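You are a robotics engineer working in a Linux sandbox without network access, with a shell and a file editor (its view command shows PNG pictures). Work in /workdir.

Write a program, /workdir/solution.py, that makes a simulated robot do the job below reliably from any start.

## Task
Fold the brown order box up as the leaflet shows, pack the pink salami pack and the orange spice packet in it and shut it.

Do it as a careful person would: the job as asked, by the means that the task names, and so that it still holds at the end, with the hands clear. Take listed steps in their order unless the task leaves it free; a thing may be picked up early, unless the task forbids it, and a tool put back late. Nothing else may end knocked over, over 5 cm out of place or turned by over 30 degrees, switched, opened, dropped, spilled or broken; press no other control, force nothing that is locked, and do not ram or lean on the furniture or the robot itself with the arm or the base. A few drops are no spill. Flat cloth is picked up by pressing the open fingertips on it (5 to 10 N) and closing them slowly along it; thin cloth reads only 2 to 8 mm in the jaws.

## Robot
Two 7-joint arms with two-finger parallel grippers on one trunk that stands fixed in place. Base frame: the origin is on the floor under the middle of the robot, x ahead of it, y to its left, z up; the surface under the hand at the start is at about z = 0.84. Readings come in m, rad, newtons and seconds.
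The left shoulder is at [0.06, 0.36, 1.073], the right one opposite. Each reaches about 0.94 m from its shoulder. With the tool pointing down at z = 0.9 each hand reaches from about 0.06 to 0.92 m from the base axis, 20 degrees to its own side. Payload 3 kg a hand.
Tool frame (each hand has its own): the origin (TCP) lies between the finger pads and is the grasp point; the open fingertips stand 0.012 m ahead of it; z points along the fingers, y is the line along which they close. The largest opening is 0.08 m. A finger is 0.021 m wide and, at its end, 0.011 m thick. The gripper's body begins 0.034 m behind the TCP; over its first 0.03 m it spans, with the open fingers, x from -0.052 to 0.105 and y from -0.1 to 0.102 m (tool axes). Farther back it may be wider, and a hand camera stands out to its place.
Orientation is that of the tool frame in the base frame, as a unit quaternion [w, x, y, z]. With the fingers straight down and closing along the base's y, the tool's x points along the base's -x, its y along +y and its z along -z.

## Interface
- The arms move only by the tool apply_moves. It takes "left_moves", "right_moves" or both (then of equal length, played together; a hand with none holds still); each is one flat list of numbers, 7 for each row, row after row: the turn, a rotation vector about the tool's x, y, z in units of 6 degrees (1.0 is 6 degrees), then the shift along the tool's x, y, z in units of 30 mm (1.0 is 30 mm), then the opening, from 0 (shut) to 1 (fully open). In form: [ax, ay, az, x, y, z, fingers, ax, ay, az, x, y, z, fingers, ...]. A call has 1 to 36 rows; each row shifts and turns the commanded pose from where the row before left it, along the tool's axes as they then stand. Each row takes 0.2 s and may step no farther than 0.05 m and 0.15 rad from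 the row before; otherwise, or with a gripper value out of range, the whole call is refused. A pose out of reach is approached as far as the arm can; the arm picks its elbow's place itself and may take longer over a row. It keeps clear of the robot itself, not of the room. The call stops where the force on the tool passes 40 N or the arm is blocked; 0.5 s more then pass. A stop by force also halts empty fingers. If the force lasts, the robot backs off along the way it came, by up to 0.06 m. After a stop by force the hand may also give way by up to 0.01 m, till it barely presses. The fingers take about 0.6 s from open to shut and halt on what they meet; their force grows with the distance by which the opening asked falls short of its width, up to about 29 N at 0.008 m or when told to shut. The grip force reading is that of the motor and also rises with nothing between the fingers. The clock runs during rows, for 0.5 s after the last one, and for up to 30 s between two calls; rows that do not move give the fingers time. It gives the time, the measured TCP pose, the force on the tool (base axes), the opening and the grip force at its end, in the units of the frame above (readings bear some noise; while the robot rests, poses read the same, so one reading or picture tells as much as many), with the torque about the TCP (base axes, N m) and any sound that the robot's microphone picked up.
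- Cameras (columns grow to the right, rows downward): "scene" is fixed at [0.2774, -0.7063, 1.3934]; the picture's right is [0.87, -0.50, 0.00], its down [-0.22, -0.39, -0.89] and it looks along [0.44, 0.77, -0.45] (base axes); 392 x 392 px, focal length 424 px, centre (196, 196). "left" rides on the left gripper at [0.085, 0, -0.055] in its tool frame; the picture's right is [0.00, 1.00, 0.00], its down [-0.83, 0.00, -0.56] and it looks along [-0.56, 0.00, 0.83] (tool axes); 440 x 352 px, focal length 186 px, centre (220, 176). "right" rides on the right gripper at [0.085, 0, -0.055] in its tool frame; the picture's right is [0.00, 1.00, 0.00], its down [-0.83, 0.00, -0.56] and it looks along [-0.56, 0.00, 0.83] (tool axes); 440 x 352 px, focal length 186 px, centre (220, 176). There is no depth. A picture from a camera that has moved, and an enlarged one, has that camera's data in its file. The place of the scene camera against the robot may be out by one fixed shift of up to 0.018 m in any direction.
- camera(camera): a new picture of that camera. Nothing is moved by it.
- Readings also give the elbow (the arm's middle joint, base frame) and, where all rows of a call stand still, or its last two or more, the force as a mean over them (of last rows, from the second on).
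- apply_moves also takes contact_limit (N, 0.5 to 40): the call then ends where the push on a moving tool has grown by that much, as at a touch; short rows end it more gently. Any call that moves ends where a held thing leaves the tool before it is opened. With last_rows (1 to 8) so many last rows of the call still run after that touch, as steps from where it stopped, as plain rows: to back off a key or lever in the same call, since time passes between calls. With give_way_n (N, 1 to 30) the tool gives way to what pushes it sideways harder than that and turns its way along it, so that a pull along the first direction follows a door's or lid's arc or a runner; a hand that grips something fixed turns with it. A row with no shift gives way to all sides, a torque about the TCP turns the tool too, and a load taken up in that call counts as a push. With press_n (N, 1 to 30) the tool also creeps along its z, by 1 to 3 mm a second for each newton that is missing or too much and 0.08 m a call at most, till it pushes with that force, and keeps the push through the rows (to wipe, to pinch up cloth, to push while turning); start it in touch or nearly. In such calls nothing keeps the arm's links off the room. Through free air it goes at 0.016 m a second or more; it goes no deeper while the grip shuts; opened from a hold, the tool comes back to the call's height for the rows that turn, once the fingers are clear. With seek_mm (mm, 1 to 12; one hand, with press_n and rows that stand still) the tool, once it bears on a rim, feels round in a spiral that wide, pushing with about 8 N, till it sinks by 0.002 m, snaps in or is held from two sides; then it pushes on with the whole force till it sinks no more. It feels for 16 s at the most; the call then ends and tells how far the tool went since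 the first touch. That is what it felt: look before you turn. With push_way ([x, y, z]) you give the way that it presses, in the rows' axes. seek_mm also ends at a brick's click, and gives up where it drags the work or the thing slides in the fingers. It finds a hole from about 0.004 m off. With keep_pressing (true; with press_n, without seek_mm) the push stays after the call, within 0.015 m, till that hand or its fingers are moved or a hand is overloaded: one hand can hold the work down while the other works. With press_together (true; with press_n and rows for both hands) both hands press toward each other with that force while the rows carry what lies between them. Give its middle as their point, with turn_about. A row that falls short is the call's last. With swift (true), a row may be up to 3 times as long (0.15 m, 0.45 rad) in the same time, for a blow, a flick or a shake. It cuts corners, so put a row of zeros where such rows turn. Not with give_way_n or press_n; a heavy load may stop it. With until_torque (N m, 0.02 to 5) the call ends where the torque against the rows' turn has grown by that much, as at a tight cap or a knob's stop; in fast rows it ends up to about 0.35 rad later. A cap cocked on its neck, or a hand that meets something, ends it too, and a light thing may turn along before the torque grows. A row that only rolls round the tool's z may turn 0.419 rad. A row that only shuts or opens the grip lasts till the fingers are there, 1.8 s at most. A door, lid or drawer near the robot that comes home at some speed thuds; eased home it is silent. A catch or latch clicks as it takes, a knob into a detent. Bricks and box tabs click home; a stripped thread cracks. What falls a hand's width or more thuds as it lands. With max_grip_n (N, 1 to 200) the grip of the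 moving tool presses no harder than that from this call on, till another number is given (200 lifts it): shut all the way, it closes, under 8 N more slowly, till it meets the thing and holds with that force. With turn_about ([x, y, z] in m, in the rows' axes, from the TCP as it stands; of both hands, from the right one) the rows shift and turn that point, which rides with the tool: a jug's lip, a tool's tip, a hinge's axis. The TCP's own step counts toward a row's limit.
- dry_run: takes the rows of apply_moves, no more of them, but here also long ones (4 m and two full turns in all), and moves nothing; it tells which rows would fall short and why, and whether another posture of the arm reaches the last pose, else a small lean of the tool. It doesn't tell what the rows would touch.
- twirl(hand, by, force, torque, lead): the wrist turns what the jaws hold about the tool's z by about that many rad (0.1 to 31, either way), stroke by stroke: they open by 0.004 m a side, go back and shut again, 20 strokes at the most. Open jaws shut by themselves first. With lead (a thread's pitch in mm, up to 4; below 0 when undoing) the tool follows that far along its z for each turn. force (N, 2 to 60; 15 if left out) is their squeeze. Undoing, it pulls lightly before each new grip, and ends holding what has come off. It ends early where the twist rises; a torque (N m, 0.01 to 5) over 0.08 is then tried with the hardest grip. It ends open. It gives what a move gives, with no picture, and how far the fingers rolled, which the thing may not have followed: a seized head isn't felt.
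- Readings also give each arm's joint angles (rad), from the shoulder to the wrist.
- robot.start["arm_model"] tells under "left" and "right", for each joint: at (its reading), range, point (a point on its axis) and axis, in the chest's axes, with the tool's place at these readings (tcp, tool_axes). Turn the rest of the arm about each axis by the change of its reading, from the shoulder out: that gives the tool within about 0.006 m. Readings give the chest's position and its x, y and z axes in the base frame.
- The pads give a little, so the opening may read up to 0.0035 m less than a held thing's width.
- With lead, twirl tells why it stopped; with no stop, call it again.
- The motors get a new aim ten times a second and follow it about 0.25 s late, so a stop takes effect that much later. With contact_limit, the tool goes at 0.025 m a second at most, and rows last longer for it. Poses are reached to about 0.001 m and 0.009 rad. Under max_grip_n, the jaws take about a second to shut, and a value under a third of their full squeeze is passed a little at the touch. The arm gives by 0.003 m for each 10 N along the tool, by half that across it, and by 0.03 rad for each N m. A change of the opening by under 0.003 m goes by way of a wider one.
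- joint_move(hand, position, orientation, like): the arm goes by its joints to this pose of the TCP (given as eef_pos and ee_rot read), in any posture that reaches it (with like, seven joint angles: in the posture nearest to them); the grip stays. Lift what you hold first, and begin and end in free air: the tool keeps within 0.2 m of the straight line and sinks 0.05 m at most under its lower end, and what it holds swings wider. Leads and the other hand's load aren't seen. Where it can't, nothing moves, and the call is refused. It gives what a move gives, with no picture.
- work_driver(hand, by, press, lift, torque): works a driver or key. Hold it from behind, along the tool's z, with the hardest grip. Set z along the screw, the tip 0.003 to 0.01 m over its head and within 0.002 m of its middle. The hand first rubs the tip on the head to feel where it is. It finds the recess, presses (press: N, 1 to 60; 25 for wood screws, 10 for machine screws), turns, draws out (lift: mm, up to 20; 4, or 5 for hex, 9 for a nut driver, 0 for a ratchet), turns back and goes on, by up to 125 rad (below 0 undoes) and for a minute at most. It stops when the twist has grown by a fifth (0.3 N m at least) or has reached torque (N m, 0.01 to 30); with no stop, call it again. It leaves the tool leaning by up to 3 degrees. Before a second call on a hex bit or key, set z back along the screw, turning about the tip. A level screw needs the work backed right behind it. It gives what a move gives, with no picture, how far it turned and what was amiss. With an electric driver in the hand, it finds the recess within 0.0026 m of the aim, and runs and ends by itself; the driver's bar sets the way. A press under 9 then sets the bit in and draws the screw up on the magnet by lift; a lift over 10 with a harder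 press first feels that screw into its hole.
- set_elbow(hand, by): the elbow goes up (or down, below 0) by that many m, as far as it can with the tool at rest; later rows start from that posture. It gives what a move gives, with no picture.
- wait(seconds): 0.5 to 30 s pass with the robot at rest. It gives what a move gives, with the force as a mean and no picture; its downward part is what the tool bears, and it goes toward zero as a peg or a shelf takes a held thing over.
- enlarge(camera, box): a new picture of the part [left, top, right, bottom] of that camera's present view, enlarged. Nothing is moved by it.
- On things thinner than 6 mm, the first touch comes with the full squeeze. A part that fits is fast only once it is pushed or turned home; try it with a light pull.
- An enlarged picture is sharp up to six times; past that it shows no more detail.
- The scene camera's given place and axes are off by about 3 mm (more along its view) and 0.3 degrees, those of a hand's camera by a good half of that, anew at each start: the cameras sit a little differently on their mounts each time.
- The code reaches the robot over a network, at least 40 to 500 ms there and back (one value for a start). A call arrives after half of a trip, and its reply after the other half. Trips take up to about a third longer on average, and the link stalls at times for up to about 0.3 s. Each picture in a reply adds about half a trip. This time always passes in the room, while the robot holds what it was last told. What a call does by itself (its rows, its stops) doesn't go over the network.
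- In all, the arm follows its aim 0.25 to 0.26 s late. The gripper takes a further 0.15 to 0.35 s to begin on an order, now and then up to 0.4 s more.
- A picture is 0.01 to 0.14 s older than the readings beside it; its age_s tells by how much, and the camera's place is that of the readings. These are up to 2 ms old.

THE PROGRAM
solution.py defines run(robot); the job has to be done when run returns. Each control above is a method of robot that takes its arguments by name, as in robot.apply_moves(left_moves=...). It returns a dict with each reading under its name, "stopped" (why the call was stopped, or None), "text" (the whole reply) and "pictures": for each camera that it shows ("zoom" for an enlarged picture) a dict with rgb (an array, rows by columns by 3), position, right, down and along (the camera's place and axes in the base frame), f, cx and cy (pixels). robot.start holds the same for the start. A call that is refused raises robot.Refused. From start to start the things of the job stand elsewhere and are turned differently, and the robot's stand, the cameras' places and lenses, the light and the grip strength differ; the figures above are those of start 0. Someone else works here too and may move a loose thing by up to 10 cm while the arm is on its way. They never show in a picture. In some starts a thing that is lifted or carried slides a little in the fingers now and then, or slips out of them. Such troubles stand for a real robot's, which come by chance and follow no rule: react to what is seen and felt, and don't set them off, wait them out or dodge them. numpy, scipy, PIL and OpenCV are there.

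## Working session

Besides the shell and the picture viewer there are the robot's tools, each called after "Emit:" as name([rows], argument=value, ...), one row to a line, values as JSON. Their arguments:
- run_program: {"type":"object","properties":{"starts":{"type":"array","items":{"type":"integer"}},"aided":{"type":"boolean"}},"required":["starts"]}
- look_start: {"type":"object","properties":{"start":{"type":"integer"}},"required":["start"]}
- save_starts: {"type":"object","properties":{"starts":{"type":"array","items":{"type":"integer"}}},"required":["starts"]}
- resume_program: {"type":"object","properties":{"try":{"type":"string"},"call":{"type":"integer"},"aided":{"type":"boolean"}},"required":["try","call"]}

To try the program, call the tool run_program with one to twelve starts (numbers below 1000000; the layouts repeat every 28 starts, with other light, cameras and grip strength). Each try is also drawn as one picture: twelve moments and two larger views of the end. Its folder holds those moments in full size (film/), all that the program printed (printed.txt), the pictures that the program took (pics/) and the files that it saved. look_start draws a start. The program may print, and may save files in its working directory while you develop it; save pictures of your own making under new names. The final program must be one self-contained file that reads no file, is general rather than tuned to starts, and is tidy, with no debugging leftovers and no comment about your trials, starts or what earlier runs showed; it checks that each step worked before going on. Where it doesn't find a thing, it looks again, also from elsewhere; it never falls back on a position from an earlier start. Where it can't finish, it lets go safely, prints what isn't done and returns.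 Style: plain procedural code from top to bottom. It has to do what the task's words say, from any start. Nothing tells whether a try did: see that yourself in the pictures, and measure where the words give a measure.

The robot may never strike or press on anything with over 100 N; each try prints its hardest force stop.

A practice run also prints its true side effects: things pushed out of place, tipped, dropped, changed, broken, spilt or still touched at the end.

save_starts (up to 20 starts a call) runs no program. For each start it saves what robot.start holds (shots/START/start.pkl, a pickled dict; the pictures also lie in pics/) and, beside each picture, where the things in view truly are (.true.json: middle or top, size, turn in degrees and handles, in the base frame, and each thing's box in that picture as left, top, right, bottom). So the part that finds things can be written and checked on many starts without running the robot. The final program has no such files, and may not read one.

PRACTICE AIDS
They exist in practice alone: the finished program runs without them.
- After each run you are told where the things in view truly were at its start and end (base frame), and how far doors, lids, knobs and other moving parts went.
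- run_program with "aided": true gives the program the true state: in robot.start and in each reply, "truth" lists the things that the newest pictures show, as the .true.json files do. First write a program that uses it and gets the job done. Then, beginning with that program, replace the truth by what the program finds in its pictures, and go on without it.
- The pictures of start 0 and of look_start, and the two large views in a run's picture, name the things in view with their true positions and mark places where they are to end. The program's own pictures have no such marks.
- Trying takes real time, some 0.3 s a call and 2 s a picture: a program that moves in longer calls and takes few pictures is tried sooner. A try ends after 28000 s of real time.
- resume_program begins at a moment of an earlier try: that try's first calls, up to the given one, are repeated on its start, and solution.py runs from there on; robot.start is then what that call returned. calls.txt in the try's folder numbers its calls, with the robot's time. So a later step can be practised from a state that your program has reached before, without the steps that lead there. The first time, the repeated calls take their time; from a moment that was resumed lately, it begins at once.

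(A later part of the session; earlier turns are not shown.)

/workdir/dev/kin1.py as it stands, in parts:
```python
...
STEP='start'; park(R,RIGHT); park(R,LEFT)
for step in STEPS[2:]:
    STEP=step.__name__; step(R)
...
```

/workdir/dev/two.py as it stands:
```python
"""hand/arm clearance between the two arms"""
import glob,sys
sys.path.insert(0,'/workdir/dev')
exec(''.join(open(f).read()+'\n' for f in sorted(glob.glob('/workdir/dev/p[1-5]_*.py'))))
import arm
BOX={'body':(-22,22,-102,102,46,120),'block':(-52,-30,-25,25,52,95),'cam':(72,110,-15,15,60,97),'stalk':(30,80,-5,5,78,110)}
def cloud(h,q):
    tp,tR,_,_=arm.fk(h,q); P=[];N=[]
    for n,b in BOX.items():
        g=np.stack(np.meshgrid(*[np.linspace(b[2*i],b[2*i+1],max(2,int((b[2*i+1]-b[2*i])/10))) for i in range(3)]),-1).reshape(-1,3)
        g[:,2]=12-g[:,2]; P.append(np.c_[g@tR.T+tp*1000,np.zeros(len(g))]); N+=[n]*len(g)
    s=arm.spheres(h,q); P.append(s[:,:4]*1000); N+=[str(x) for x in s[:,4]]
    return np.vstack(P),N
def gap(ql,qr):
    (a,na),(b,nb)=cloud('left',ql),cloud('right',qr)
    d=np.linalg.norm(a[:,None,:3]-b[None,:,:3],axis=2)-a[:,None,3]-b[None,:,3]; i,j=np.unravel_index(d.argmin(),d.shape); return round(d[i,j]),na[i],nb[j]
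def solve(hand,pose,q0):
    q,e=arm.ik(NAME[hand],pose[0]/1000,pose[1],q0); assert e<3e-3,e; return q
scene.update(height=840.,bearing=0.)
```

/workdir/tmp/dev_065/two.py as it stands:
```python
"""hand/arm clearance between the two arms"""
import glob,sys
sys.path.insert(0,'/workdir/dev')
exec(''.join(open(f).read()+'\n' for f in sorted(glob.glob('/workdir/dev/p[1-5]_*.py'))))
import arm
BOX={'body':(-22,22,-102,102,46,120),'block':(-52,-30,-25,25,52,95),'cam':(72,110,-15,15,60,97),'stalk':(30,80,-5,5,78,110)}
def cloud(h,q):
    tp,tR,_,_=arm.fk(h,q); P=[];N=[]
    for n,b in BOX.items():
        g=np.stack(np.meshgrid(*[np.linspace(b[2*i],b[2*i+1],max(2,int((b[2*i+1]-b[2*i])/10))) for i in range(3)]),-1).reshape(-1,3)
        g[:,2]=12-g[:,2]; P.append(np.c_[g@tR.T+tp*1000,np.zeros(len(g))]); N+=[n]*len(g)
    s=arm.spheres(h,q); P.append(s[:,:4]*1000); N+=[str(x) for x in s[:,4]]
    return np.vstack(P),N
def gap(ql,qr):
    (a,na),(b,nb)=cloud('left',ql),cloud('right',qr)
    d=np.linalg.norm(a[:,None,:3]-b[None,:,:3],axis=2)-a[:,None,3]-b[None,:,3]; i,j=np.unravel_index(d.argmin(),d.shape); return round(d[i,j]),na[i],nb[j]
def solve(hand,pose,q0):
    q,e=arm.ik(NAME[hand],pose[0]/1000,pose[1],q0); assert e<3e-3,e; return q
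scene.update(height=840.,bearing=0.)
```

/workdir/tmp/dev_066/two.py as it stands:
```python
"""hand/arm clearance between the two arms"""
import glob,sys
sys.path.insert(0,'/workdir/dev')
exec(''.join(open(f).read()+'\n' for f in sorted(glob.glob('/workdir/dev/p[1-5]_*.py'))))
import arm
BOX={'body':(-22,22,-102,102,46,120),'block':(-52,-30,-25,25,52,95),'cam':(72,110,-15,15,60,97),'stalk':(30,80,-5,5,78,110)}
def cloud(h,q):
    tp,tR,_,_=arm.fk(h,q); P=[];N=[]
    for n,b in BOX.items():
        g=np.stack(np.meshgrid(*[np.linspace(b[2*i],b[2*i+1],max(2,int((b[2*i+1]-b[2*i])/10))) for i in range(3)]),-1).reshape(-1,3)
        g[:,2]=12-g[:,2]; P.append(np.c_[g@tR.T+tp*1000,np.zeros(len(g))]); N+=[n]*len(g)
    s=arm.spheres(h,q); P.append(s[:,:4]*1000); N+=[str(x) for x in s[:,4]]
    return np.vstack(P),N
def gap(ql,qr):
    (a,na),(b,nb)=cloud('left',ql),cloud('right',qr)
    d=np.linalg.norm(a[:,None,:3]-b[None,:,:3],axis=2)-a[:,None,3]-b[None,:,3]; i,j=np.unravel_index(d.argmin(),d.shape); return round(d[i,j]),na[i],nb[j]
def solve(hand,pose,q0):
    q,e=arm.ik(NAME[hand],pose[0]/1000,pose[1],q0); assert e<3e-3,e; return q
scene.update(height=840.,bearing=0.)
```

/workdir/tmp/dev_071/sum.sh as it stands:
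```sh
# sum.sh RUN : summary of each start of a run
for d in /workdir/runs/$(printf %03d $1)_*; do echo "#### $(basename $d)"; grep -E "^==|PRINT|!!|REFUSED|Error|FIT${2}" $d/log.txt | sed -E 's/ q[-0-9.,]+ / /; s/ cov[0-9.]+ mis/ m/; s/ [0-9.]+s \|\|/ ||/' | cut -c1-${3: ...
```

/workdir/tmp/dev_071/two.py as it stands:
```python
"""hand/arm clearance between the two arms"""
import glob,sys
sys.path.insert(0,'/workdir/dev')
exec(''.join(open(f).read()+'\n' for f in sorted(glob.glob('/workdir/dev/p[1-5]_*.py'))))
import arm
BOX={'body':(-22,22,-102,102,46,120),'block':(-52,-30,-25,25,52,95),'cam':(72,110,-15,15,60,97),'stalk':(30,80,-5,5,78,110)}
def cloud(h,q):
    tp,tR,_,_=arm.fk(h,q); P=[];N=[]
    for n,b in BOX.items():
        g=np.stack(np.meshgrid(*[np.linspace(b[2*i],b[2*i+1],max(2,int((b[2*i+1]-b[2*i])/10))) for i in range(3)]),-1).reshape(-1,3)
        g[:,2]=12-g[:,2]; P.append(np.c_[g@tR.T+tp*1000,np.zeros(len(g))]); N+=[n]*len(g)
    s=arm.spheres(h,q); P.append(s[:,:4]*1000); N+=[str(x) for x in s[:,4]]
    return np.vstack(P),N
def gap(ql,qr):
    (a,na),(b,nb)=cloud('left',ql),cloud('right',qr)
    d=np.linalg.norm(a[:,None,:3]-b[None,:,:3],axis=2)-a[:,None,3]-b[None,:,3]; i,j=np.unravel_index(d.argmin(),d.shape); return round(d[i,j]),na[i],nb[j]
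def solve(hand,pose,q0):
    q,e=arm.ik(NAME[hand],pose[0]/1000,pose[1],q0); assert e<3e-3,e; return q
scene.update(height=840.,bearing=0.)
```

```bash
cd /workdir; sed -i 's/^for step in STEPS\[2:\]:/for step in STEPS[2:int(os.environ.get("N",99))]:/' dev/kin1.py; N=4 V=fold_back_wall,hold_base,lift_lid_end,carry python3 dev/kin1.py | cut -c1-150
```

```text
ready [342. 463.  -8.] work [349. 471. -46.] [421. 493. -90.] [435. 403. -90.]
raise_back_wall r [ 186. -616.  283.] [ 0.1 -0.5  0.3  2.4  0.1  1.2 -0.5] e0 (539, '4.0', '4.0') leaf 603 col 482
raise_back_wall r [ 176. -568.  277.] [ 0.2 -0.4  0.3  2.3  0.2  1.2 -0.5] e0 (540, '4.0', '4.0') leaf 572 col 441
raise_back_wall r [ 166. -520.  272.] [ 0.2 -0.3  0.4  2.3  0.2  1.1 -0.4] e0 (529, 'body', 'body') leaf 541 col 401
raise_back_wall r [ 156. -472.  267.] [ 0.2 -0.2  0.5  2.2  0.2  1.1 -0.4] e0 (487, 'body', 'body') leaf 510 col 363
raise_back_wall r [ 146. -424.  262.] [ 0.2 -0.2  0.5  2.1  0.1  1.1 -0.3] e0 (446, 'body', 'body') leaf 479 col 326
raise_back_wall r [ 136. -376.  256.] [ 0.3 -0.   0.6  2.   0.1  1.1 -0.3] e0 (405, 'body', 'body') leaf 449 col 292
raise_back_wall r [ 126. -328.  251.] [ 0.3  0.1  0.6  1.9 -0.   1.  -0.2] e0 (366, 'body', 'body') leaf 415 col 260
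raise_back_wall r [ 116. -280.  246.] [ 0.4  0.2  0.6  1.8 -0.1  1.  -0.2] e0 (328, 'body', 'body') leaf 380 col 232
raise_back_wall r [ 106. -232.  241.] [ 0.4  0.4  0.7  1.6 -0.2  1.1 -0.2] e0 (291, 'body', 'body') leaf 345 col 208
raise_back_wall r [  95. -184.  235.] [ 0.5  0.5  0.6  1.5 -0.3  1.1 -0.2] e0 (257, 'body', 'body') leaf 311 col 189
raise_back_wall r [  85. -136.  230.] [ 0.7  0.7  0.6  1.2 -0.4  1.2 -0.2] e0 (225, 'body', 'body') leaf 277 col 176
raise_back_wall r [  85. -136.  230.] [ 0.7  0.6  0.5  1.2 -0.3  1.2 -0.2] e0 (225, 'body', 'body') leaf 277 col 176
raise_back_wall r [ 60. -20. 150.] [ 0.7  1.2  1.   0.9 -0.9  1.   0. ] e0 (207, 'body', 'body') leaf 189 col 144
raise_back_wall r [ 30. -11. 111.] [ 0.7  1.2  1.   0.9 -0.9  0.9  0.1] e0 (210, 'block', '7.0') leaf 186 col 110
raise_back_wall r [-0. -1. 73.] [ 0.8  1.3  0.9  0.9 -1.   0.9  0.1] e0 (193, 'body', '7.0') leaf 183 col 80
raise_back_wall r [-30.   8.  34.] [ 0.9  1.3  0.9  0.8 -1.   0.8  0.1] e0 (182, 'body', '7.0') leaf 180 col 52
raise_back_wall r [-30.   8.  20.] [ 0.9  1.4  0.9  0.8 -1.   0.8  0.1] e0 (190, 'body', '7.0') leaf 176 col 52
raise_back_wall l [-164.   85.  348.] [-0.1 -1.4 -0.6  2.5 -0.3  1.7 -0.9] e0 (190, 'body', '7.0') leaf 356 col 137
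raise_back_wall l [-156.  102.  307.] [-0.2 -1.3 -0.7  2.6 -0.4  1.6 -0.9] e0 (161, 'body', '7.0') leaf 341 col 124
raise_back_wall l [-148.  119.  266.] [-0.2 -1.3 -0.7  2.7 -0.5  1.4 -0.8] e0 (141, 'body', '7.0') leaf 328 col 120
raise_back_wall l [-140.  136.  225.] [-0.2 -1.2 -0.8  2.8 -0.6  1.3 -0.7] e0 (125, 'body', '7.0') leaf 312 col 128
raise_back_wall l [-132.  153.  183.] [-0.2 -1.  -0.9  2.8 -0.6  1.2 -0.6] e0 (112, 'body', '7.0') leaf 294 col 130
raise_back_wall l [-124.  170.  142.] [-0.2 -0.9 -0.9  2.8 -0.7  1.  -0.5] e0 (95, 'body', 'block') leaf 272 col 123
raise_back_wall l [-116.  187.  101.] [-0.1 -0.7 -1.1  2.8 -0.7  0.9 -0.4] e0 (82, 'body', 'block') leaf 249 col 125
raise_back_wall l [-108.  204.   60.] [ 0.1 -0.5 -1.2  2.7 -0.7  0.7 -0.3] e0 (78, 'body', 'block') leaf 231 col 136
raise_back_wall l [-108.  204.   34.] [ 0.2 -0.4 -1.3  2.8 -0.7  0.6 -0.3] e0 (76, 'body', 'block') leaf 227 col 135
raise_back_wall l [-108.  204.    7.] [ 0.4 -0.3 -1.5  2.8 -0.6  0.5 -0.4] e0 (76, 'body', 'block') leaf 222 col 137
raise_back_wall l [-108.  204.    1.] [ 0.5 -0.2 -1.6  2.8 -0.6  0.4 -0.4] e0 (76, 'body', 'block') leaf 221 col 138
raise_back_wall l [-108.  203.    6.] [ 0.4 -0.3 -1.6  2.8 -0.6  0.5 -0.4] e0 (76, 'body', 'block') leaf 222 col 137
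raise_back_wall l [-108.  203.   10.] [ 0.4 -0.3 -1.5  2.8 -0.6  0.5 -0.4] e0 (76, 'body', 'block') leaf 223 col 137
raise_back_wall l [-108.  203.   15.] [ 0.3 -0.3 -1.4  2.8 -0.6  0.5 -0.4] e0 (75, 'body', 'block') leaf 224 col 136
raise_back_wall l [-108.  202.   20.] [ 0.3 -0.3 -1.4  2.8 -0.6  0.5 -0.4] e0 (75, 'body', 'block') leaf 225 col 134
raise_back_wall l [-108.  201.   25.] [ 0.2 -0.3 -1.4  2.8 -0.7  0.5 -0.3] e0 (74, 'body', 'block') leaf 225 col 133
raise_back_wall l [-108.  201.   29.] [ 0.2 -0.4 -1.3  2.8 -0.7  0.6 -0.3] e0 (73, 'body', 'block') leaf 226 col 132
raise_back_wall l [-108.  200.   34.] [ 0.2 -0.4 -1.3  2.8 -0.7  0.6 -0.3] e0 (72, 'body', 'block') leaf 226 col 131
raise_back_wall l [-108.  198.   39.] [ 0.2 -0.4 -1.3  2.8 -0.7  0.6 -0.3] e0 (71, 'body', 'block') leaf 227 col 130
raise_back_wall l [-108.  197.   44.] [ 0.1 -0.4 -1.2  2.8 -0.7  0.6 -0.3] e0 (70, 'body', 'block') leaf 228 col 129
raise_back_wall l [-108.  195.   48.] [ 0.1 -0.4 -1.2  2.8 -0.7  0.7 -0.3] e0 (68, 'body', 'block') leaf 228 col 128
raise_back_wall l [-108.  193.   53.] [ 0.1 -0.5 -1.2  2.8 -0.7  0.7 -0.3] e0 (67, 'body', 'block') leaf 229 col 127
raise_back_wall l [-108.  191.   58.] [ 0.1 -0.5 -1.2  2.8 -0.7  0.7 -0.3] e0 (66, 'body', 'block') leaf 229 col 126
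raise_back_wall l [-108.  189.   62.] [ 0.  -0.5 -1.2  2.8 -0.7  0.7 -0.3] e0 (65, 'body', 'block') leaf 230 col 124
raise_back_wall l [-108.  186.   67.] [ 0.  -0.5 -1.1  2.8 -0.7  0.8 -0.3] e0 (65, 'body', 'block') leaf 231 col 123
raise_back_wall l [-108.  184.   71.] [ 0.  -0.6 -1.1  2.8 -0.7  0.8 -0.3] e0 (64, 'body', 'block') leaf 231 col 122
raise_back_wall l [-108.  181.   76.] [ 0.  -0.6 -1.1  2.8 -0.8  0.8 -0.3] e0 (64, 'body', 'block') leaf 232 col 121
raise_back_wall l [-108.  178.   80.] [-0.  -0.6 -1.1  2.8 -0.8  0.8 -0.2] e0 (63, 'body', 'block') leaf 233 col 119
raise_back_wall l [-108.  175.   84.] [-0.  -0.6 -1.1  2.8 -0.8  0.8 -0.2] e0 (62, 'body', 'block') leaf 234 col 118
raise_back_wall l [-108.  172.   88.] [-0.  -0.6 -1.   2.8 -0.8  0.9 -0.2] e0 (61, 'body', 'block') leaf 235 col 117
raise_back_wall l [-108.  169.   92.] [-0.  -0.7 -1.   2.8 -0.8  0.9 -0.2] e0 (60, 'body', 'block') leaf 235 col 115
raise_back_wall l [-108.  175.   85.] [-0.  -0.6 -1.1  2.8 -0.8  0.9 -0.2] e0 (62, 'body', 'block') leaf 234 col 118
raise_back_wall l [-108.  180.   79.] [ 0.  -0.6 -1.1  2.8 -0.8  0.8 -0.2] e0 (64, 'body', 'block') leaf 233 col 120
raise_back_wall l [-108.  185.   72.] [ 0.  -0.6 -1.1  2.8 -0.8  0.8 -0.2] e0 (66, 'body', 'block') leaf 232 col 122
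raise_back_wall l [-108.  190.   65.] [ 0.1 -0.5 -1.2  2.8 -0.8  0.8 -0.3] e0 (67, 'body', 'block') leaf 231 col 124
raise_back_wall l [-108.  194.   57.] [ 0.1 -0.5 -1.2  2.8 -0.8  0.7 -0.3] e0 (69, 'body', 'block') leaf 230 col 126
raise_back_wall l [-109.  197.   50.] [ 0.1 -0.5 -1.3  2.8 -0.8  0.7 -0.3] e0 (71, 'body', 'block') leaf 230 col 128
raise_back_wall l [-109.  201.   42.] [ 0.2 -0.5 -1.3  2.7 -0.8  0.7 -0.3] e0 (74, 'body', 'block') leaf 229 col 130
raise_back_wall l [-109.  203.   34.] [ 0.2 -0.4 -1.4  2.7 -0.8  0.6 -0.3] e0 (76, 'body', 'block') leaf 228 col 131
raise_back_wall l [-107.  198.   28.] [ 0.2 -0.4 -1.4  2.8 -0.8  0.6 -0.3] e0 (70, 'body', 'block') leaf 224 col 127
raise_back_wall l [-109.  203.   28.] [ 0.3 -0.4 -1.4  2.7 -0.8  0.6 -0.3] e0 (76, 'body', 'block') leaf 227 col 131
raise_back_wall l [-111.  211.   53.] [ 0.2 -0.5 -1.3  2.7 -0.7  0.7 -0.3] e0 (85, 'body', 'block') leaf 235 col 138
raise_back_wall l [-114.  219.   78.] [ 0.1 -0.5 -1.2  2.7 -0.7  0.8 -0.3] e0 (100, 'body', 'block') leaf 243 col 147
raise_back_wall r [-30.   8.  20.] [ 0.9  1.4  0.9  0.8 -1.   0.8  0.1] e0 (100, 'body', 'block') leaf 176 col 52
raise_back_wall r [-30.   8.  45.] [ 0.9  1.3  0.9  0.8 -1.   0.9  0.1] e0 (94, 'body', 'block') leaf 184 col 52
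raise_back_wall r [15.  8. 39.] [ 0.9  1.4  0.9  0.7 -1.   0.9  0. ] e0 (110, 'body', 'block') leaf 157 col 85
raise_back_wall r [60.  8. 34.] [ 1.   1.4  0.6  0.5 -0.5  0.9 -0.2] e4 (130, 'body', 'body') leaf 132 col 112
raise_back_wall r [60.  8. 20.] [ 1.1  1.4  0.3  0.4 -0.2  0.9 -0.3] e4 (135, 'body', 'body') leaf 128 col 106
raise_back_wall l [-121.  200.  117.] [-0.  -0.7 -1.1  2.7 -0.7  1.  -0.4] e0 (137, 'body', 'body') leaf 258 col 137
raise_back_wall l [-128.  181.  155.] [-0.1 -0.9 -1.   2.7 -0.7  1.1 -0.5] e0 (141, 'body', 'body') leaf 279 col 134
raise_back_wall l [-135.  162.  194.] [-0.2 -1.1 -0.9  2.7 -0.7  1.2 -0.6] e0 (159, 'body', 'body') leaf 299 col 139
raise_back_wall l [-142.  143.  232.] [-0.2 -1.2 -0.8  2.7 -0.6  1.4 -0.7] e0 (187, 'body', '5.7') leaf 314 col 135
raise_back_wall l [-150.  124.  271.] [-0.2 -1.3 -0.7  2.7 -0.5  1.5 -0.8] e0 (201, 'body', '5.7') leaf 330 col 126
raise_back_wall l [-157.  105.  310.] [-0.1 -1.4 -0.7  2.6 -0.4  1.6 -0.9] e0 (222, 'body', '5.7') leaf 343 col 127
raise_back_wall l [-164.   85.  348.] [-0.1 -1.4 -0.6  2.5 -0.3  1.7 -0.9] e0 (249, 'body', '5.7') leaf 356 col 137
raise_back_wall l [-144.  108.  309.] [-0.1 -1.3 -0.7  2.6 -0.4  1.6 -0.9] e0 (225, 'body', '5.7') leaf 325 col 138
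raise_back_wall l [-124.  131.  270.] [-0.  -1.2 -0.8  2.6 -0.4  1.5 -0.8] e0 (208, 'body', '5.7') leaf 301 col 150
raise_back_wall l [-105.  153.  231.] [ 0.  -1.  -0.9  2.6 -0.5  1.4 -0.8] e0 (196, 'body', '7.0') leaf 271 col 171
raise_back_wall l [-85. 176. 192.] [ 0.2 -0.9 -1.   2.5 -0.5  1.3 -0.8] e0 (175, 'body', 'body') leaf 241 col 199
raise_back_wall l [-65. 199. 153.] [ 0.3 -0.7 -1.2  2.4 -0.4  1.2 -0.8] e0 (168, 'body', 'body') leaf 215 col 221
raise_back_wall l [-45. 221. 115.] [ 0.6 -0.5 -1.5  2.4 -0.4  1.2 -0.8] e0 (156, 'body', 'block') leaf 188 col 242
raise_back_wall l [-45. 221.  82.] [ 0.7 -0.5 -1.6  2.4 -0.4  1.1 -0.8] e0 (143, 'body', 'block') leaf 183 col 237
raise_back_wall l [-45. 222.  50.] [ 0.8 -0.5 -1.7  2.4 -0.4  1.  -0.8] e0 (131, 'body', 'block') leaf 179 col 232
raise_back_wall l [-45. 216.  21.] [ 0.9 -0.6 -1.8  2.4 -0.5  1.  -0.7] e0 (121, 'body', 'block') leaf 174 col 224
raise_back_wall l [-45. 206.  20.] [ 0.9 -0.5 -1.8  2.4 -0.5  0.9 -0.7] e0 (112, 'body', 'block') leaf 171 col 219
raise_back_wall l [-45. 205.  31.] [ 0.8 -0.5 -1.8  2.4 -0.4  1.  -0.7] e0 (112, 'body', 'block') leaf 172 col 220
raise_back_wall l [-45. 203.  43.] [ 0.8 -0.5 -1.7  2.5 -0.4  1.  -0.7] e0 (113, 'body', 'block') leaf 174 col 221
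raise_back_wall l [-45. 200.  54.] [ 0.7 -0.5 -1.6  2.5 -0.4  1.  -0.8] e0 (115, 'body', 'block') leaf 175 col 221
raise_back_wall l [-45. 197.  65.] [ 0.6 -0.5 -1.6  2.5 -0.4  1.  -0.8] e0 (117, 'body', 'block') leaf 176 col 221
raise_back_wall l [-45. 193.  76.] [ 0.6 -0.5 -1.5  2.5 -0.4  1.1 -0.7] e0 (118, 'body', 'block') leaf 178 col 221
raise_back_wall l [-45. 188.  87.] [ 0.5 -0.5 -1.5  2.5 -0.4  1.1 -0.7] e0 (118, 'body', 'block') leaf 180 col 220
raise_back_wall l [-45. 183.  97.] [ 0.5 -0.5 -1.4  2.5 -0.4  1.1 -0.7] e0 (118, 'body', 'block') leaf 181 col 219
raise_back_wall l [-45. 177. 107.] [ 0.4 -0.5 -1.3  2.5 -0.4  1.1 -0.7] e0 (118, 'body', 'block') leaf 183 col 218
raise_back_wall l [-45. 171. 117.] [ 0.4 -0.6 -1.3  2.5 -0.4  1.2 -0.7] e0 (119, 'body', 'block') leaf 184 col 216
raise_back_wall l [-45. 164. 127.] [ 0.4 -0.6 -1.2  2.5 -0.4  1.2 -0.7] e0 (120, 'body', 'block') leaf 185 col 214
raise_back_wall l [-45. 157. 135.] [ 0.3 -0.6 -1.2  2.5 -0.4  1.2 -0.7] e0 (122, 'body', 'block') leaf 186 col 212
raise_back_wall l [-45. 149. 144.] [ 0.3 -0.6 -1.1  2.5 -0.4  1.2 -0.6] e0 (120, 'body', '7.0') leaf 188 col 210
raise_back_wall l [-45. 140. 152.] [ 0.3 -0.7 -1.1  2.5 -0.4  1.2 -0.6] e0 (117, 'body', '7.0') leaf 189 col 208
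raise_back_wall l [-45. 133. 159.] [ 0.3 -0.7 -1.1  2.5 -0.4  1.3 -0.6] e0 (114, 'body', '7.0') leaf 191 col 202
raise_back_wall l [-45. 127. 165.] [ 0.2 -0.7 -1.   2.6 -0.3  1.3 -0.6] e0 (111, 'body', '7.0') leaf 193 col 198
raise_back_wall l [-45. 121. 170.] [ 0.2 -0.7 -1.   2.6 -0.3  1.3 -0.6] e0 (108, 'body', '7.0') leaf 195 col 194
raise_back_wall l [-45. 114. 175.] [ 0.2 -0.7 -1.   2.6 -0.3  1.3 -0.6] e0 (105, 'body', '7.0') leaf 197 col 190
raise_back_wall l [-45. 107. 179.] [ 0.2 -0.8 -1.   2.6 -0.3  1.3 -0.5] e0 (101, 'body', '7.0') leaf 200 col 186
raise_back_wall l [-45. 100. 182.] [ 0.2 -0.8 -0.9  2.6 -0.3  1.3 -0.5] e0 (97, 'body', '7.0') leaf 202 col 182
raise_back_wall l [-45.  93. 185.] [ 0.2 -0.8 -0.9  2.6 -0.3  1.3 -0.5] e0 (93, 'body', '7.0') leaf 205 col 178
raise_back_wall l [-45.  85. 188.] [ 0.2 -0.8 -0.9  2.6 -0.3  1.3 -0.5] e0 (88, 'body', '7.0') leaf 208 col 173
raise_back_wall l [-45.  75. 190.] [ 0.2 -0.8 -0.9  2.6 -0.3  1.4 -0.5] e0 (82, 'body', '7.0') leaf 212 col 167
raise_back_wall l [-45.  63. 192.] [ 0.2 -0.9 -0.8  2.7 -0.3  1.4 -0.5] e0 (74, 'body', '7.0') leaf 217 col 162
raise_back_wall l [-45.  52. 194.] [ 0.2 -0.9 -0.8  2.7 -0.3  1.4 -0.4] e0 (67, 'body', '7.0') leaf 222 col 155
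raise_back_wall l [-45.  38. 188.] [ 0.1 -0.9 -0.8  2.7 -0.3  1.3 -0.4] e0 (58, 'body', '7.0') leaf 222 col 142
raise_back_wall l [-45.  31. 185.] [ 0.1 -1.  -0.6  2.8 -0.4  1.3 -0.3] e0 (44, 'body', '7.0') leaf 229 col 125
raise_back_wall l [-45.  25. 183.] [ 0.  -1.  -0.5  2.9 -0.5  1.2 -0.2] e0 (26, 'body', '5.7') leaf 238 col 102
raise_back_wall l [-45.  19. 182.] [ 0.  -1.1 -0.4  3.  -0.6  1.2 -0.1] e0 (6, 'body', '5.7') leaf 250 col 71
raise_back_wall l [-45.  19. 182.] [ 0.  -1.1 -0.4  3.  -0.6  1.2 -0.1] e0 (6, 'body', '5.7') leaf 250 col 71
raise_back_wall r [60. -2. 40.] [ 1.1  1.5  0.3  0.2 -0.2  1.  -0.3] e0 (5, 'body', '5.7') leaf 139 col 106
raise_back_wall r [ 95. -24.  57.] [ 0.9  1.1  0.4  0.9 -0.3  0.7 -0.2] e0 (31, 'body', '5.7') leaf 142 col 146
raise_back_wall r [130. -47.  75.] [ 0.8  1.   0.4  1.  -0.3  0.7 -0.3] e0 (52, 'body', 'body') leaf 145 col 181
raise_back_wall r [150. -76.  94.] [ 0.7  0.9  0.5  1.2 -0.3  0.7 -0.3] e0 (72, 'body', 'body') leaf 162 col 206
raise_back_wall r [ 170. -104.  112.] [ 0.6  0.8  0.5  1.3 -0.3  0.7 -0.4] e0 (94, 'body', 'body') leaf 178 col 232
raise_back_wall r [ 190. -133.  131.] [ 0.5  0.8  0.5  1.4 -0.2  0.7 -0.4] e0 (119, 'body', 'body') leaf 195 col 260
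raise_back_wall r [ 210. -162.  150.] [ 0.5  0.7  0.6  1.5 -0.2  0.7 -0.4] e0 (147, 'body', 'body') leaf 212 col 289
raise_back_wall l [-62.  44. 182.] [ 0.1 -1.  -0.3  3.  -0.6  1.2  0.1] e0 (446, '5.7', '5.7') leaf 246 col 87
raise_back_wall l [-45.  19. 182.] [ 0.1 -0.9 -0.2  2.9 -0.5  1.2  0.2] e0 (422, '5.7', '5.7') leaf 245 col 98
raise_back_wall l [-45.   3. 179.] [ 0.2 -0.8 -0.1  2.9 -0.6  1.2  0.4] e0 (383, '7.0', '5.7') leaf 261 col 94
raise_back_wall l [-45.  -9. 176.] [ 0.2 -0.8 -0.   2.9 -0.6  1.2  0.4] e0 (358, '7.0', '5.7') leaf 271 col 93
raise_back_wall l [-45. -21. 171.] [ 0.2 -0.8  0.   2.9 -0.6  1.2  0.5] e0 (334, '7.0', '5.7') leaf 281 col 93
raise_back_wall l [-45. -33. 166.] [ 0.2 -0.7  0.1  2.9 -0.6  1.2  0.6] e0 (310, '7.0', 'body') leaf 291 col 93
raise_back_wall l [-45. -44. 160.] [ 0.2 -0.6  0.2  2.9 -0.6  1.3  0.7] e0 (284, '7.0', 'body') leaf 302 col 95
raise_back_wall l [-45. -50. 158.] [ 0.2 -0.6  0.1  2.9 -0.6  1.2  0.7] e0 (286, '7.0', 'body') leaf 302 col 95
raise_back_wall l [-45. -60. 151.] [ 0.3 -0.6  0.2  2.9 -0.6  1.3  0.7] e0 (261, '7.0', 'body') leaf 312 col 98
raise_back_wall l [-45. -70. 143.] [ 0.3 -0.5  0.3  2.8 -0.6  1.3  0.8] e0 (238, '7.0', 'body') leaf 320 col 102
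raise_back_wall l [-45. -80. 134.] [ 0.3 -0.4  0.3  2.8 -0.6  1.3  0.9] e0 (218, '7.0', 'body') leaf 325 col 106
raise_back_wall l [-45. -89. 125.] [ 0.3 -0.3  0.4  2.8 -0.7  1.4  1. ] e0 (203, '7.0', 'body') leaf 329 col 111
raise_back_wall l [-45. -90. 126.] [ 0.3 -0.4  0.3  2.8 -0.6  1.3  0.9] e0 (216, '7.0', 'body') leaf 327 col 109
raise_back_wall l [-45. -99. 115.] [ 0.3 -0.3  0.4  2.8 -0.6  1.3  1. ] e0 (199, '7.0', 'body') leaf 331 col 114
raise_back_wall l [ -45. -107.  103.] [ 0.3 -0.2  0.4  2.7 -0.7  1.4  1.1] e0 (189, '7.0', 'body') leaf 335 col 120
raise_back_wall l [ -45. -115.   91.] [ 0.3 -0.1  0.4  2.7 -0.7  1.5  1.2] e0 (188, '7.0', 'body') leaf 337 col 126
raise_back_wall l [ -45. -105.  107.] [ 0.3 -0.2  0.4  2.7 -0.7  1.4  1. ] e0 (193, '7.0', 'body') leaf 334 col 118
raise_back_wall l [-45. -96. 119.] [ 0.2 -0.3  0.4  2.8 -0.6  1.3  0.9] e0 (206, '7.0', 'body') leaf 330 col 112
raise_back_wall l [-45. -86. 130.] [ 0.2 -0.4  0.3  2.8 -0.6  1.3  0.9] e0 (227, '7.0', 'body') leaf 325 col 106
raise_back_wall l [-45. -75. 140.] [ 0.2 -0.5  0.2  2.9 -0.6  1.2  0.8] e0 (252, '7.0', 'body') leaf 316 col 101
raise_back_wall l [-45. -63. 150.] [ 0.2 -0.6  0.2  2.9 -0.5  1.2  0.7] e0 (281, '7.0', 'body') leaf 305 col 97
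raise_back_wall l [-45. -51. 158.] [ 0.2 -0.7  0.1  2.9 -0.5  1.2  0.6] e0 (311, '7.0', 'body') leaf 293 col 94
raise_back_wall l [-45. -37. 166.] [ 0.2 -0.8 -0.   2.9 -0.5  1.2  0.5] e0 (339, '7.0', '5.7') leaf 281 col 93
raise_back_wall l [-45. -23. 172.] [ 0.2 -0.8 -0.1  2.9 -0.5  1.2  0.4] e0 (370, '7.0', '5.7') leaf 269 col 93
raise_back_wall l [-45.  -8. 178.] [ 0.2 -0.9 -0.2  2.9 -0.5  1.2  0.3] e0 (400, '5.7', '5.7') leaf 258 col 94
raise_back_wall l [-45.   7. 182.] [ 0.2 -0.9 -0.3  2.9 -0.5  1.2  0.2] e0 (420, '5.7', '5.7') leaf 247 col 96
raise_back_wall l [-45.  22. 185.] [ 0.2 -0.9 -0.4  2.9 -0.5  1.2  0.2] e0 (441, '5.7', '5.7') leaf 238 col 101
raise_back_wall l [-45.  38. 186.] [ 0.2 -0.9 -0.5  2.9 -0.5  1.2  0.1] e0 (464, '5.7', '5.7') leaf 229 col 108
raise_back_wall l [-45.  53. 186.] [ 0.2 -0.9 -0.5  2.8 -0.4  1.2  0. ] e0 (489, '5.7', '5.7') leaf 222 col 117
raise_back_wall l [-45.  69. 185.] [ 0.2 -0.9 -0.6  2.8 -0.4  1.2 -0.1] e0 (515, '5.7', '5.7') leaf 215 col 128
raise_back_wall l [-18.  40. 185.] [ 0.2 -0.9 -0.7  2.8 -0.5  1.2 -0.3] e0 (548, '5.7', '5.7') leaf 208 col 146
raise_back_wall l [-45.  69. 185.] [ 0.2 -0.9 -0.8  2.7 -0.6  1.3 -0.6] e0 (568, '4.0', '4.0') leaf 204 col 149
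raise_back_wall l [-78.  38. 185.] [ 0.3 -0.9 -0.9  2.7 -0.6  1.3 -0.7] e0 (574, '5.7', '5.7') leaf 165 col 159
raise_back_wall l [-62.  53. 185.] [ 0.4 -0.8 -0.9  2.6 -0.6  1.3 -0.8] e0 (568, '5.7', '5.7') leaf 131 col 172
raise_back_wall l [-45.  69. 185.] [ 0.5 -0.8 -0.9  2.6 -0.6  1.3 -1. ] e0 (562, '5.7', '5.7') leaf 109 col 181
raise_back_wall fold_back_wall r | j4 0.19, gap (5, 'body', '5.7')
raise_back_wall hold_base r | err 4, j4 0.39
raise_back_wall fold_back_wall l | j4 3.00, gap (6, 'body', '5.7'), tray 19
raise_back_wall carry l | j4 2.96, tray 19
```

```bash
cd /workdir; sed -n '/== raise_back_wall/,/== fold_front_wall/p' runs/073_start47/log.txt | sed -E "s/ cov[0-9.]+ mis/ m/; s/ [0-9.]+s \|\|/ ||/" | cut -c1-140 | sed -n '14,40p'
```

```text
 66 lift_edge:846 L -106,189,34.5 F-4,7,0 w2.8 q0.0,0.4,-0.1,2.1,0.0,0.7,-0.6 | 
 67 lift_edge:846 L -105,158,92.3 F-3,3,2 w3.2 q0.1,0.2,-0.1,2.2,0.0,0.8,-0.5 | 
 68 lift_lid_end:864 L -114,219,79.2 F0,1,-1 w3.9 q-0.0,0.3,-0.1,2.0,0.0,0.8,-0.6 | 
 69 ease_off:541 R -30,9,7.3 F-1,-1,8 w4.7 q0.3,0.9,0.6,1.6,-1.1,0.5,0.8 | 
 70 fold_back_wall:888 R -29,8,27.6 F0,-1,-1 w4.7 q0.3,0.8,0.6,1.6,-1.0,0.5,0.8 | 
 71 hold_base:837 R 59,8,19.9 F0,0,0 w4.7 q0.2,0.8,0.6,1.7,-1.0,0.5,0.7 | 
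 72 bear_down:535 R 59,8,7.3 F1,-5,15 w4.7 q0.2,0.9,0.6,1.7,-1.0,0.4,0.7 | 
 73 go_near:573 L -179,19,348.4 F0,-0,0 w79.9 q0.0,-0.6,-0.1,2.4,0.3,1.1,-1.0 | 
 FIT6 l 567,182,-49.5 BW=11 m0.17 || 
 75 fold_back_wall:894 L -42,224,44.8 F0,-0,1 w79.9 q0.0,0.7,-0.1,1.5,0.3,1.3,-1.1 | 
 76 fold_back_wall:895 L -46,215,17.2 F2,-0,4 w79.8 q0.0,0.7,-0.1,1.6,0.3,1.2,-1.1 | 
 77 fold_back_wall:896 L -46,55,191.0 F-1,1,-0 w24.3 q0.1,0.1,-0.0,2.0,0.3,1.3,-0.9 | 
 78 fold_back_wall:897 L -45,38,188.4 F-1,1,-0 w24.2 q0.2,0.1,-0.0,2.0,0.3,1.3,-0.8 | 
 79 fold_back_wall:898 L -45,18,183.4 F-0,0,-0 w24.2 q0.2,-0.1,0.1,2.4,-0.3,0.8,-0.3 | 
 80 pinch:545 L -45,19,183.0 F-1,1,0 w2.5 q0.2,-0.1,0.1,2.4,-0.3,0.8,-0.3 | 
 81 fold_back_wall:901 R 211,-164,120.7 F0,0,-1 w4.7 q-0.8,0.3,1.2,2.3,-0.6,0.3,0.2 | 
 82 fold_back_wall:905 L -45,-45,161.4 F1,-1,1 w2.5 q0.2,-0.2,0.3,2.5,-1.0,0.8,0.4 | 
 83 fold_back_wall:905 L -44,-88,127.3 F-1,1,1 w2.5 q0.2,-0.1,0.5,2.6,-1.2,1.0,0.8 | 
 84 fold_back_wall:905 L -46,-114,91.0 F-1,2,3 w2.5 q0.3,0.1,0.6,2.5,-1.3,1.2,1.0 | 
 85 fold_back_wall:905 L -46,-53,158.5 F1,-1,2 w2.5 q0.2,-0.2,0.3,2.5,-0.8,0.7,0.2 | 
 86 fold_back_wall:905 L -45,69,184.9 F-0,1,1 w2.5 q0.2,0.0,-0.0,2.1,0.1,1.1,-0.8 | 
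 87 carry:554 L -46,67,184.7 F1,1,-0 w2.5 q0.1,0.1,-0.0,2.0,0.1,1.1,-1.1 | 
 88 carry:554 L -45,67,185.5 F-0,0,-0 w2.5 q0.2,0.2,0.0,1.9,0.0,1.2,-1.4 | 
 89 drag_to_edge:914 L -45,67,185.4 F-0,0,0 w55.5 q0.2,0.2,0.0,1.9,0.0,1.2,-1.4 | 
 90 drag_to_edge:915 L -44,72,234.1 F1,-0,-0 w55.5 q0.2,0.1,0.0,1.8,0.0,1.3,-1.4 | 
 91 go_near:573 L -176,21,348.9 F-0,0,0 w79.8 q-0.0,-0.1,-0.1,1.9,0.4,1.4,-1.8 | 
 93 go_near:573 R 176,20,349.2 F-0,-0,0 w79.4 q-0.7,0.6,1.6,1.6,-0.4,1.2,-0.7 | 
```

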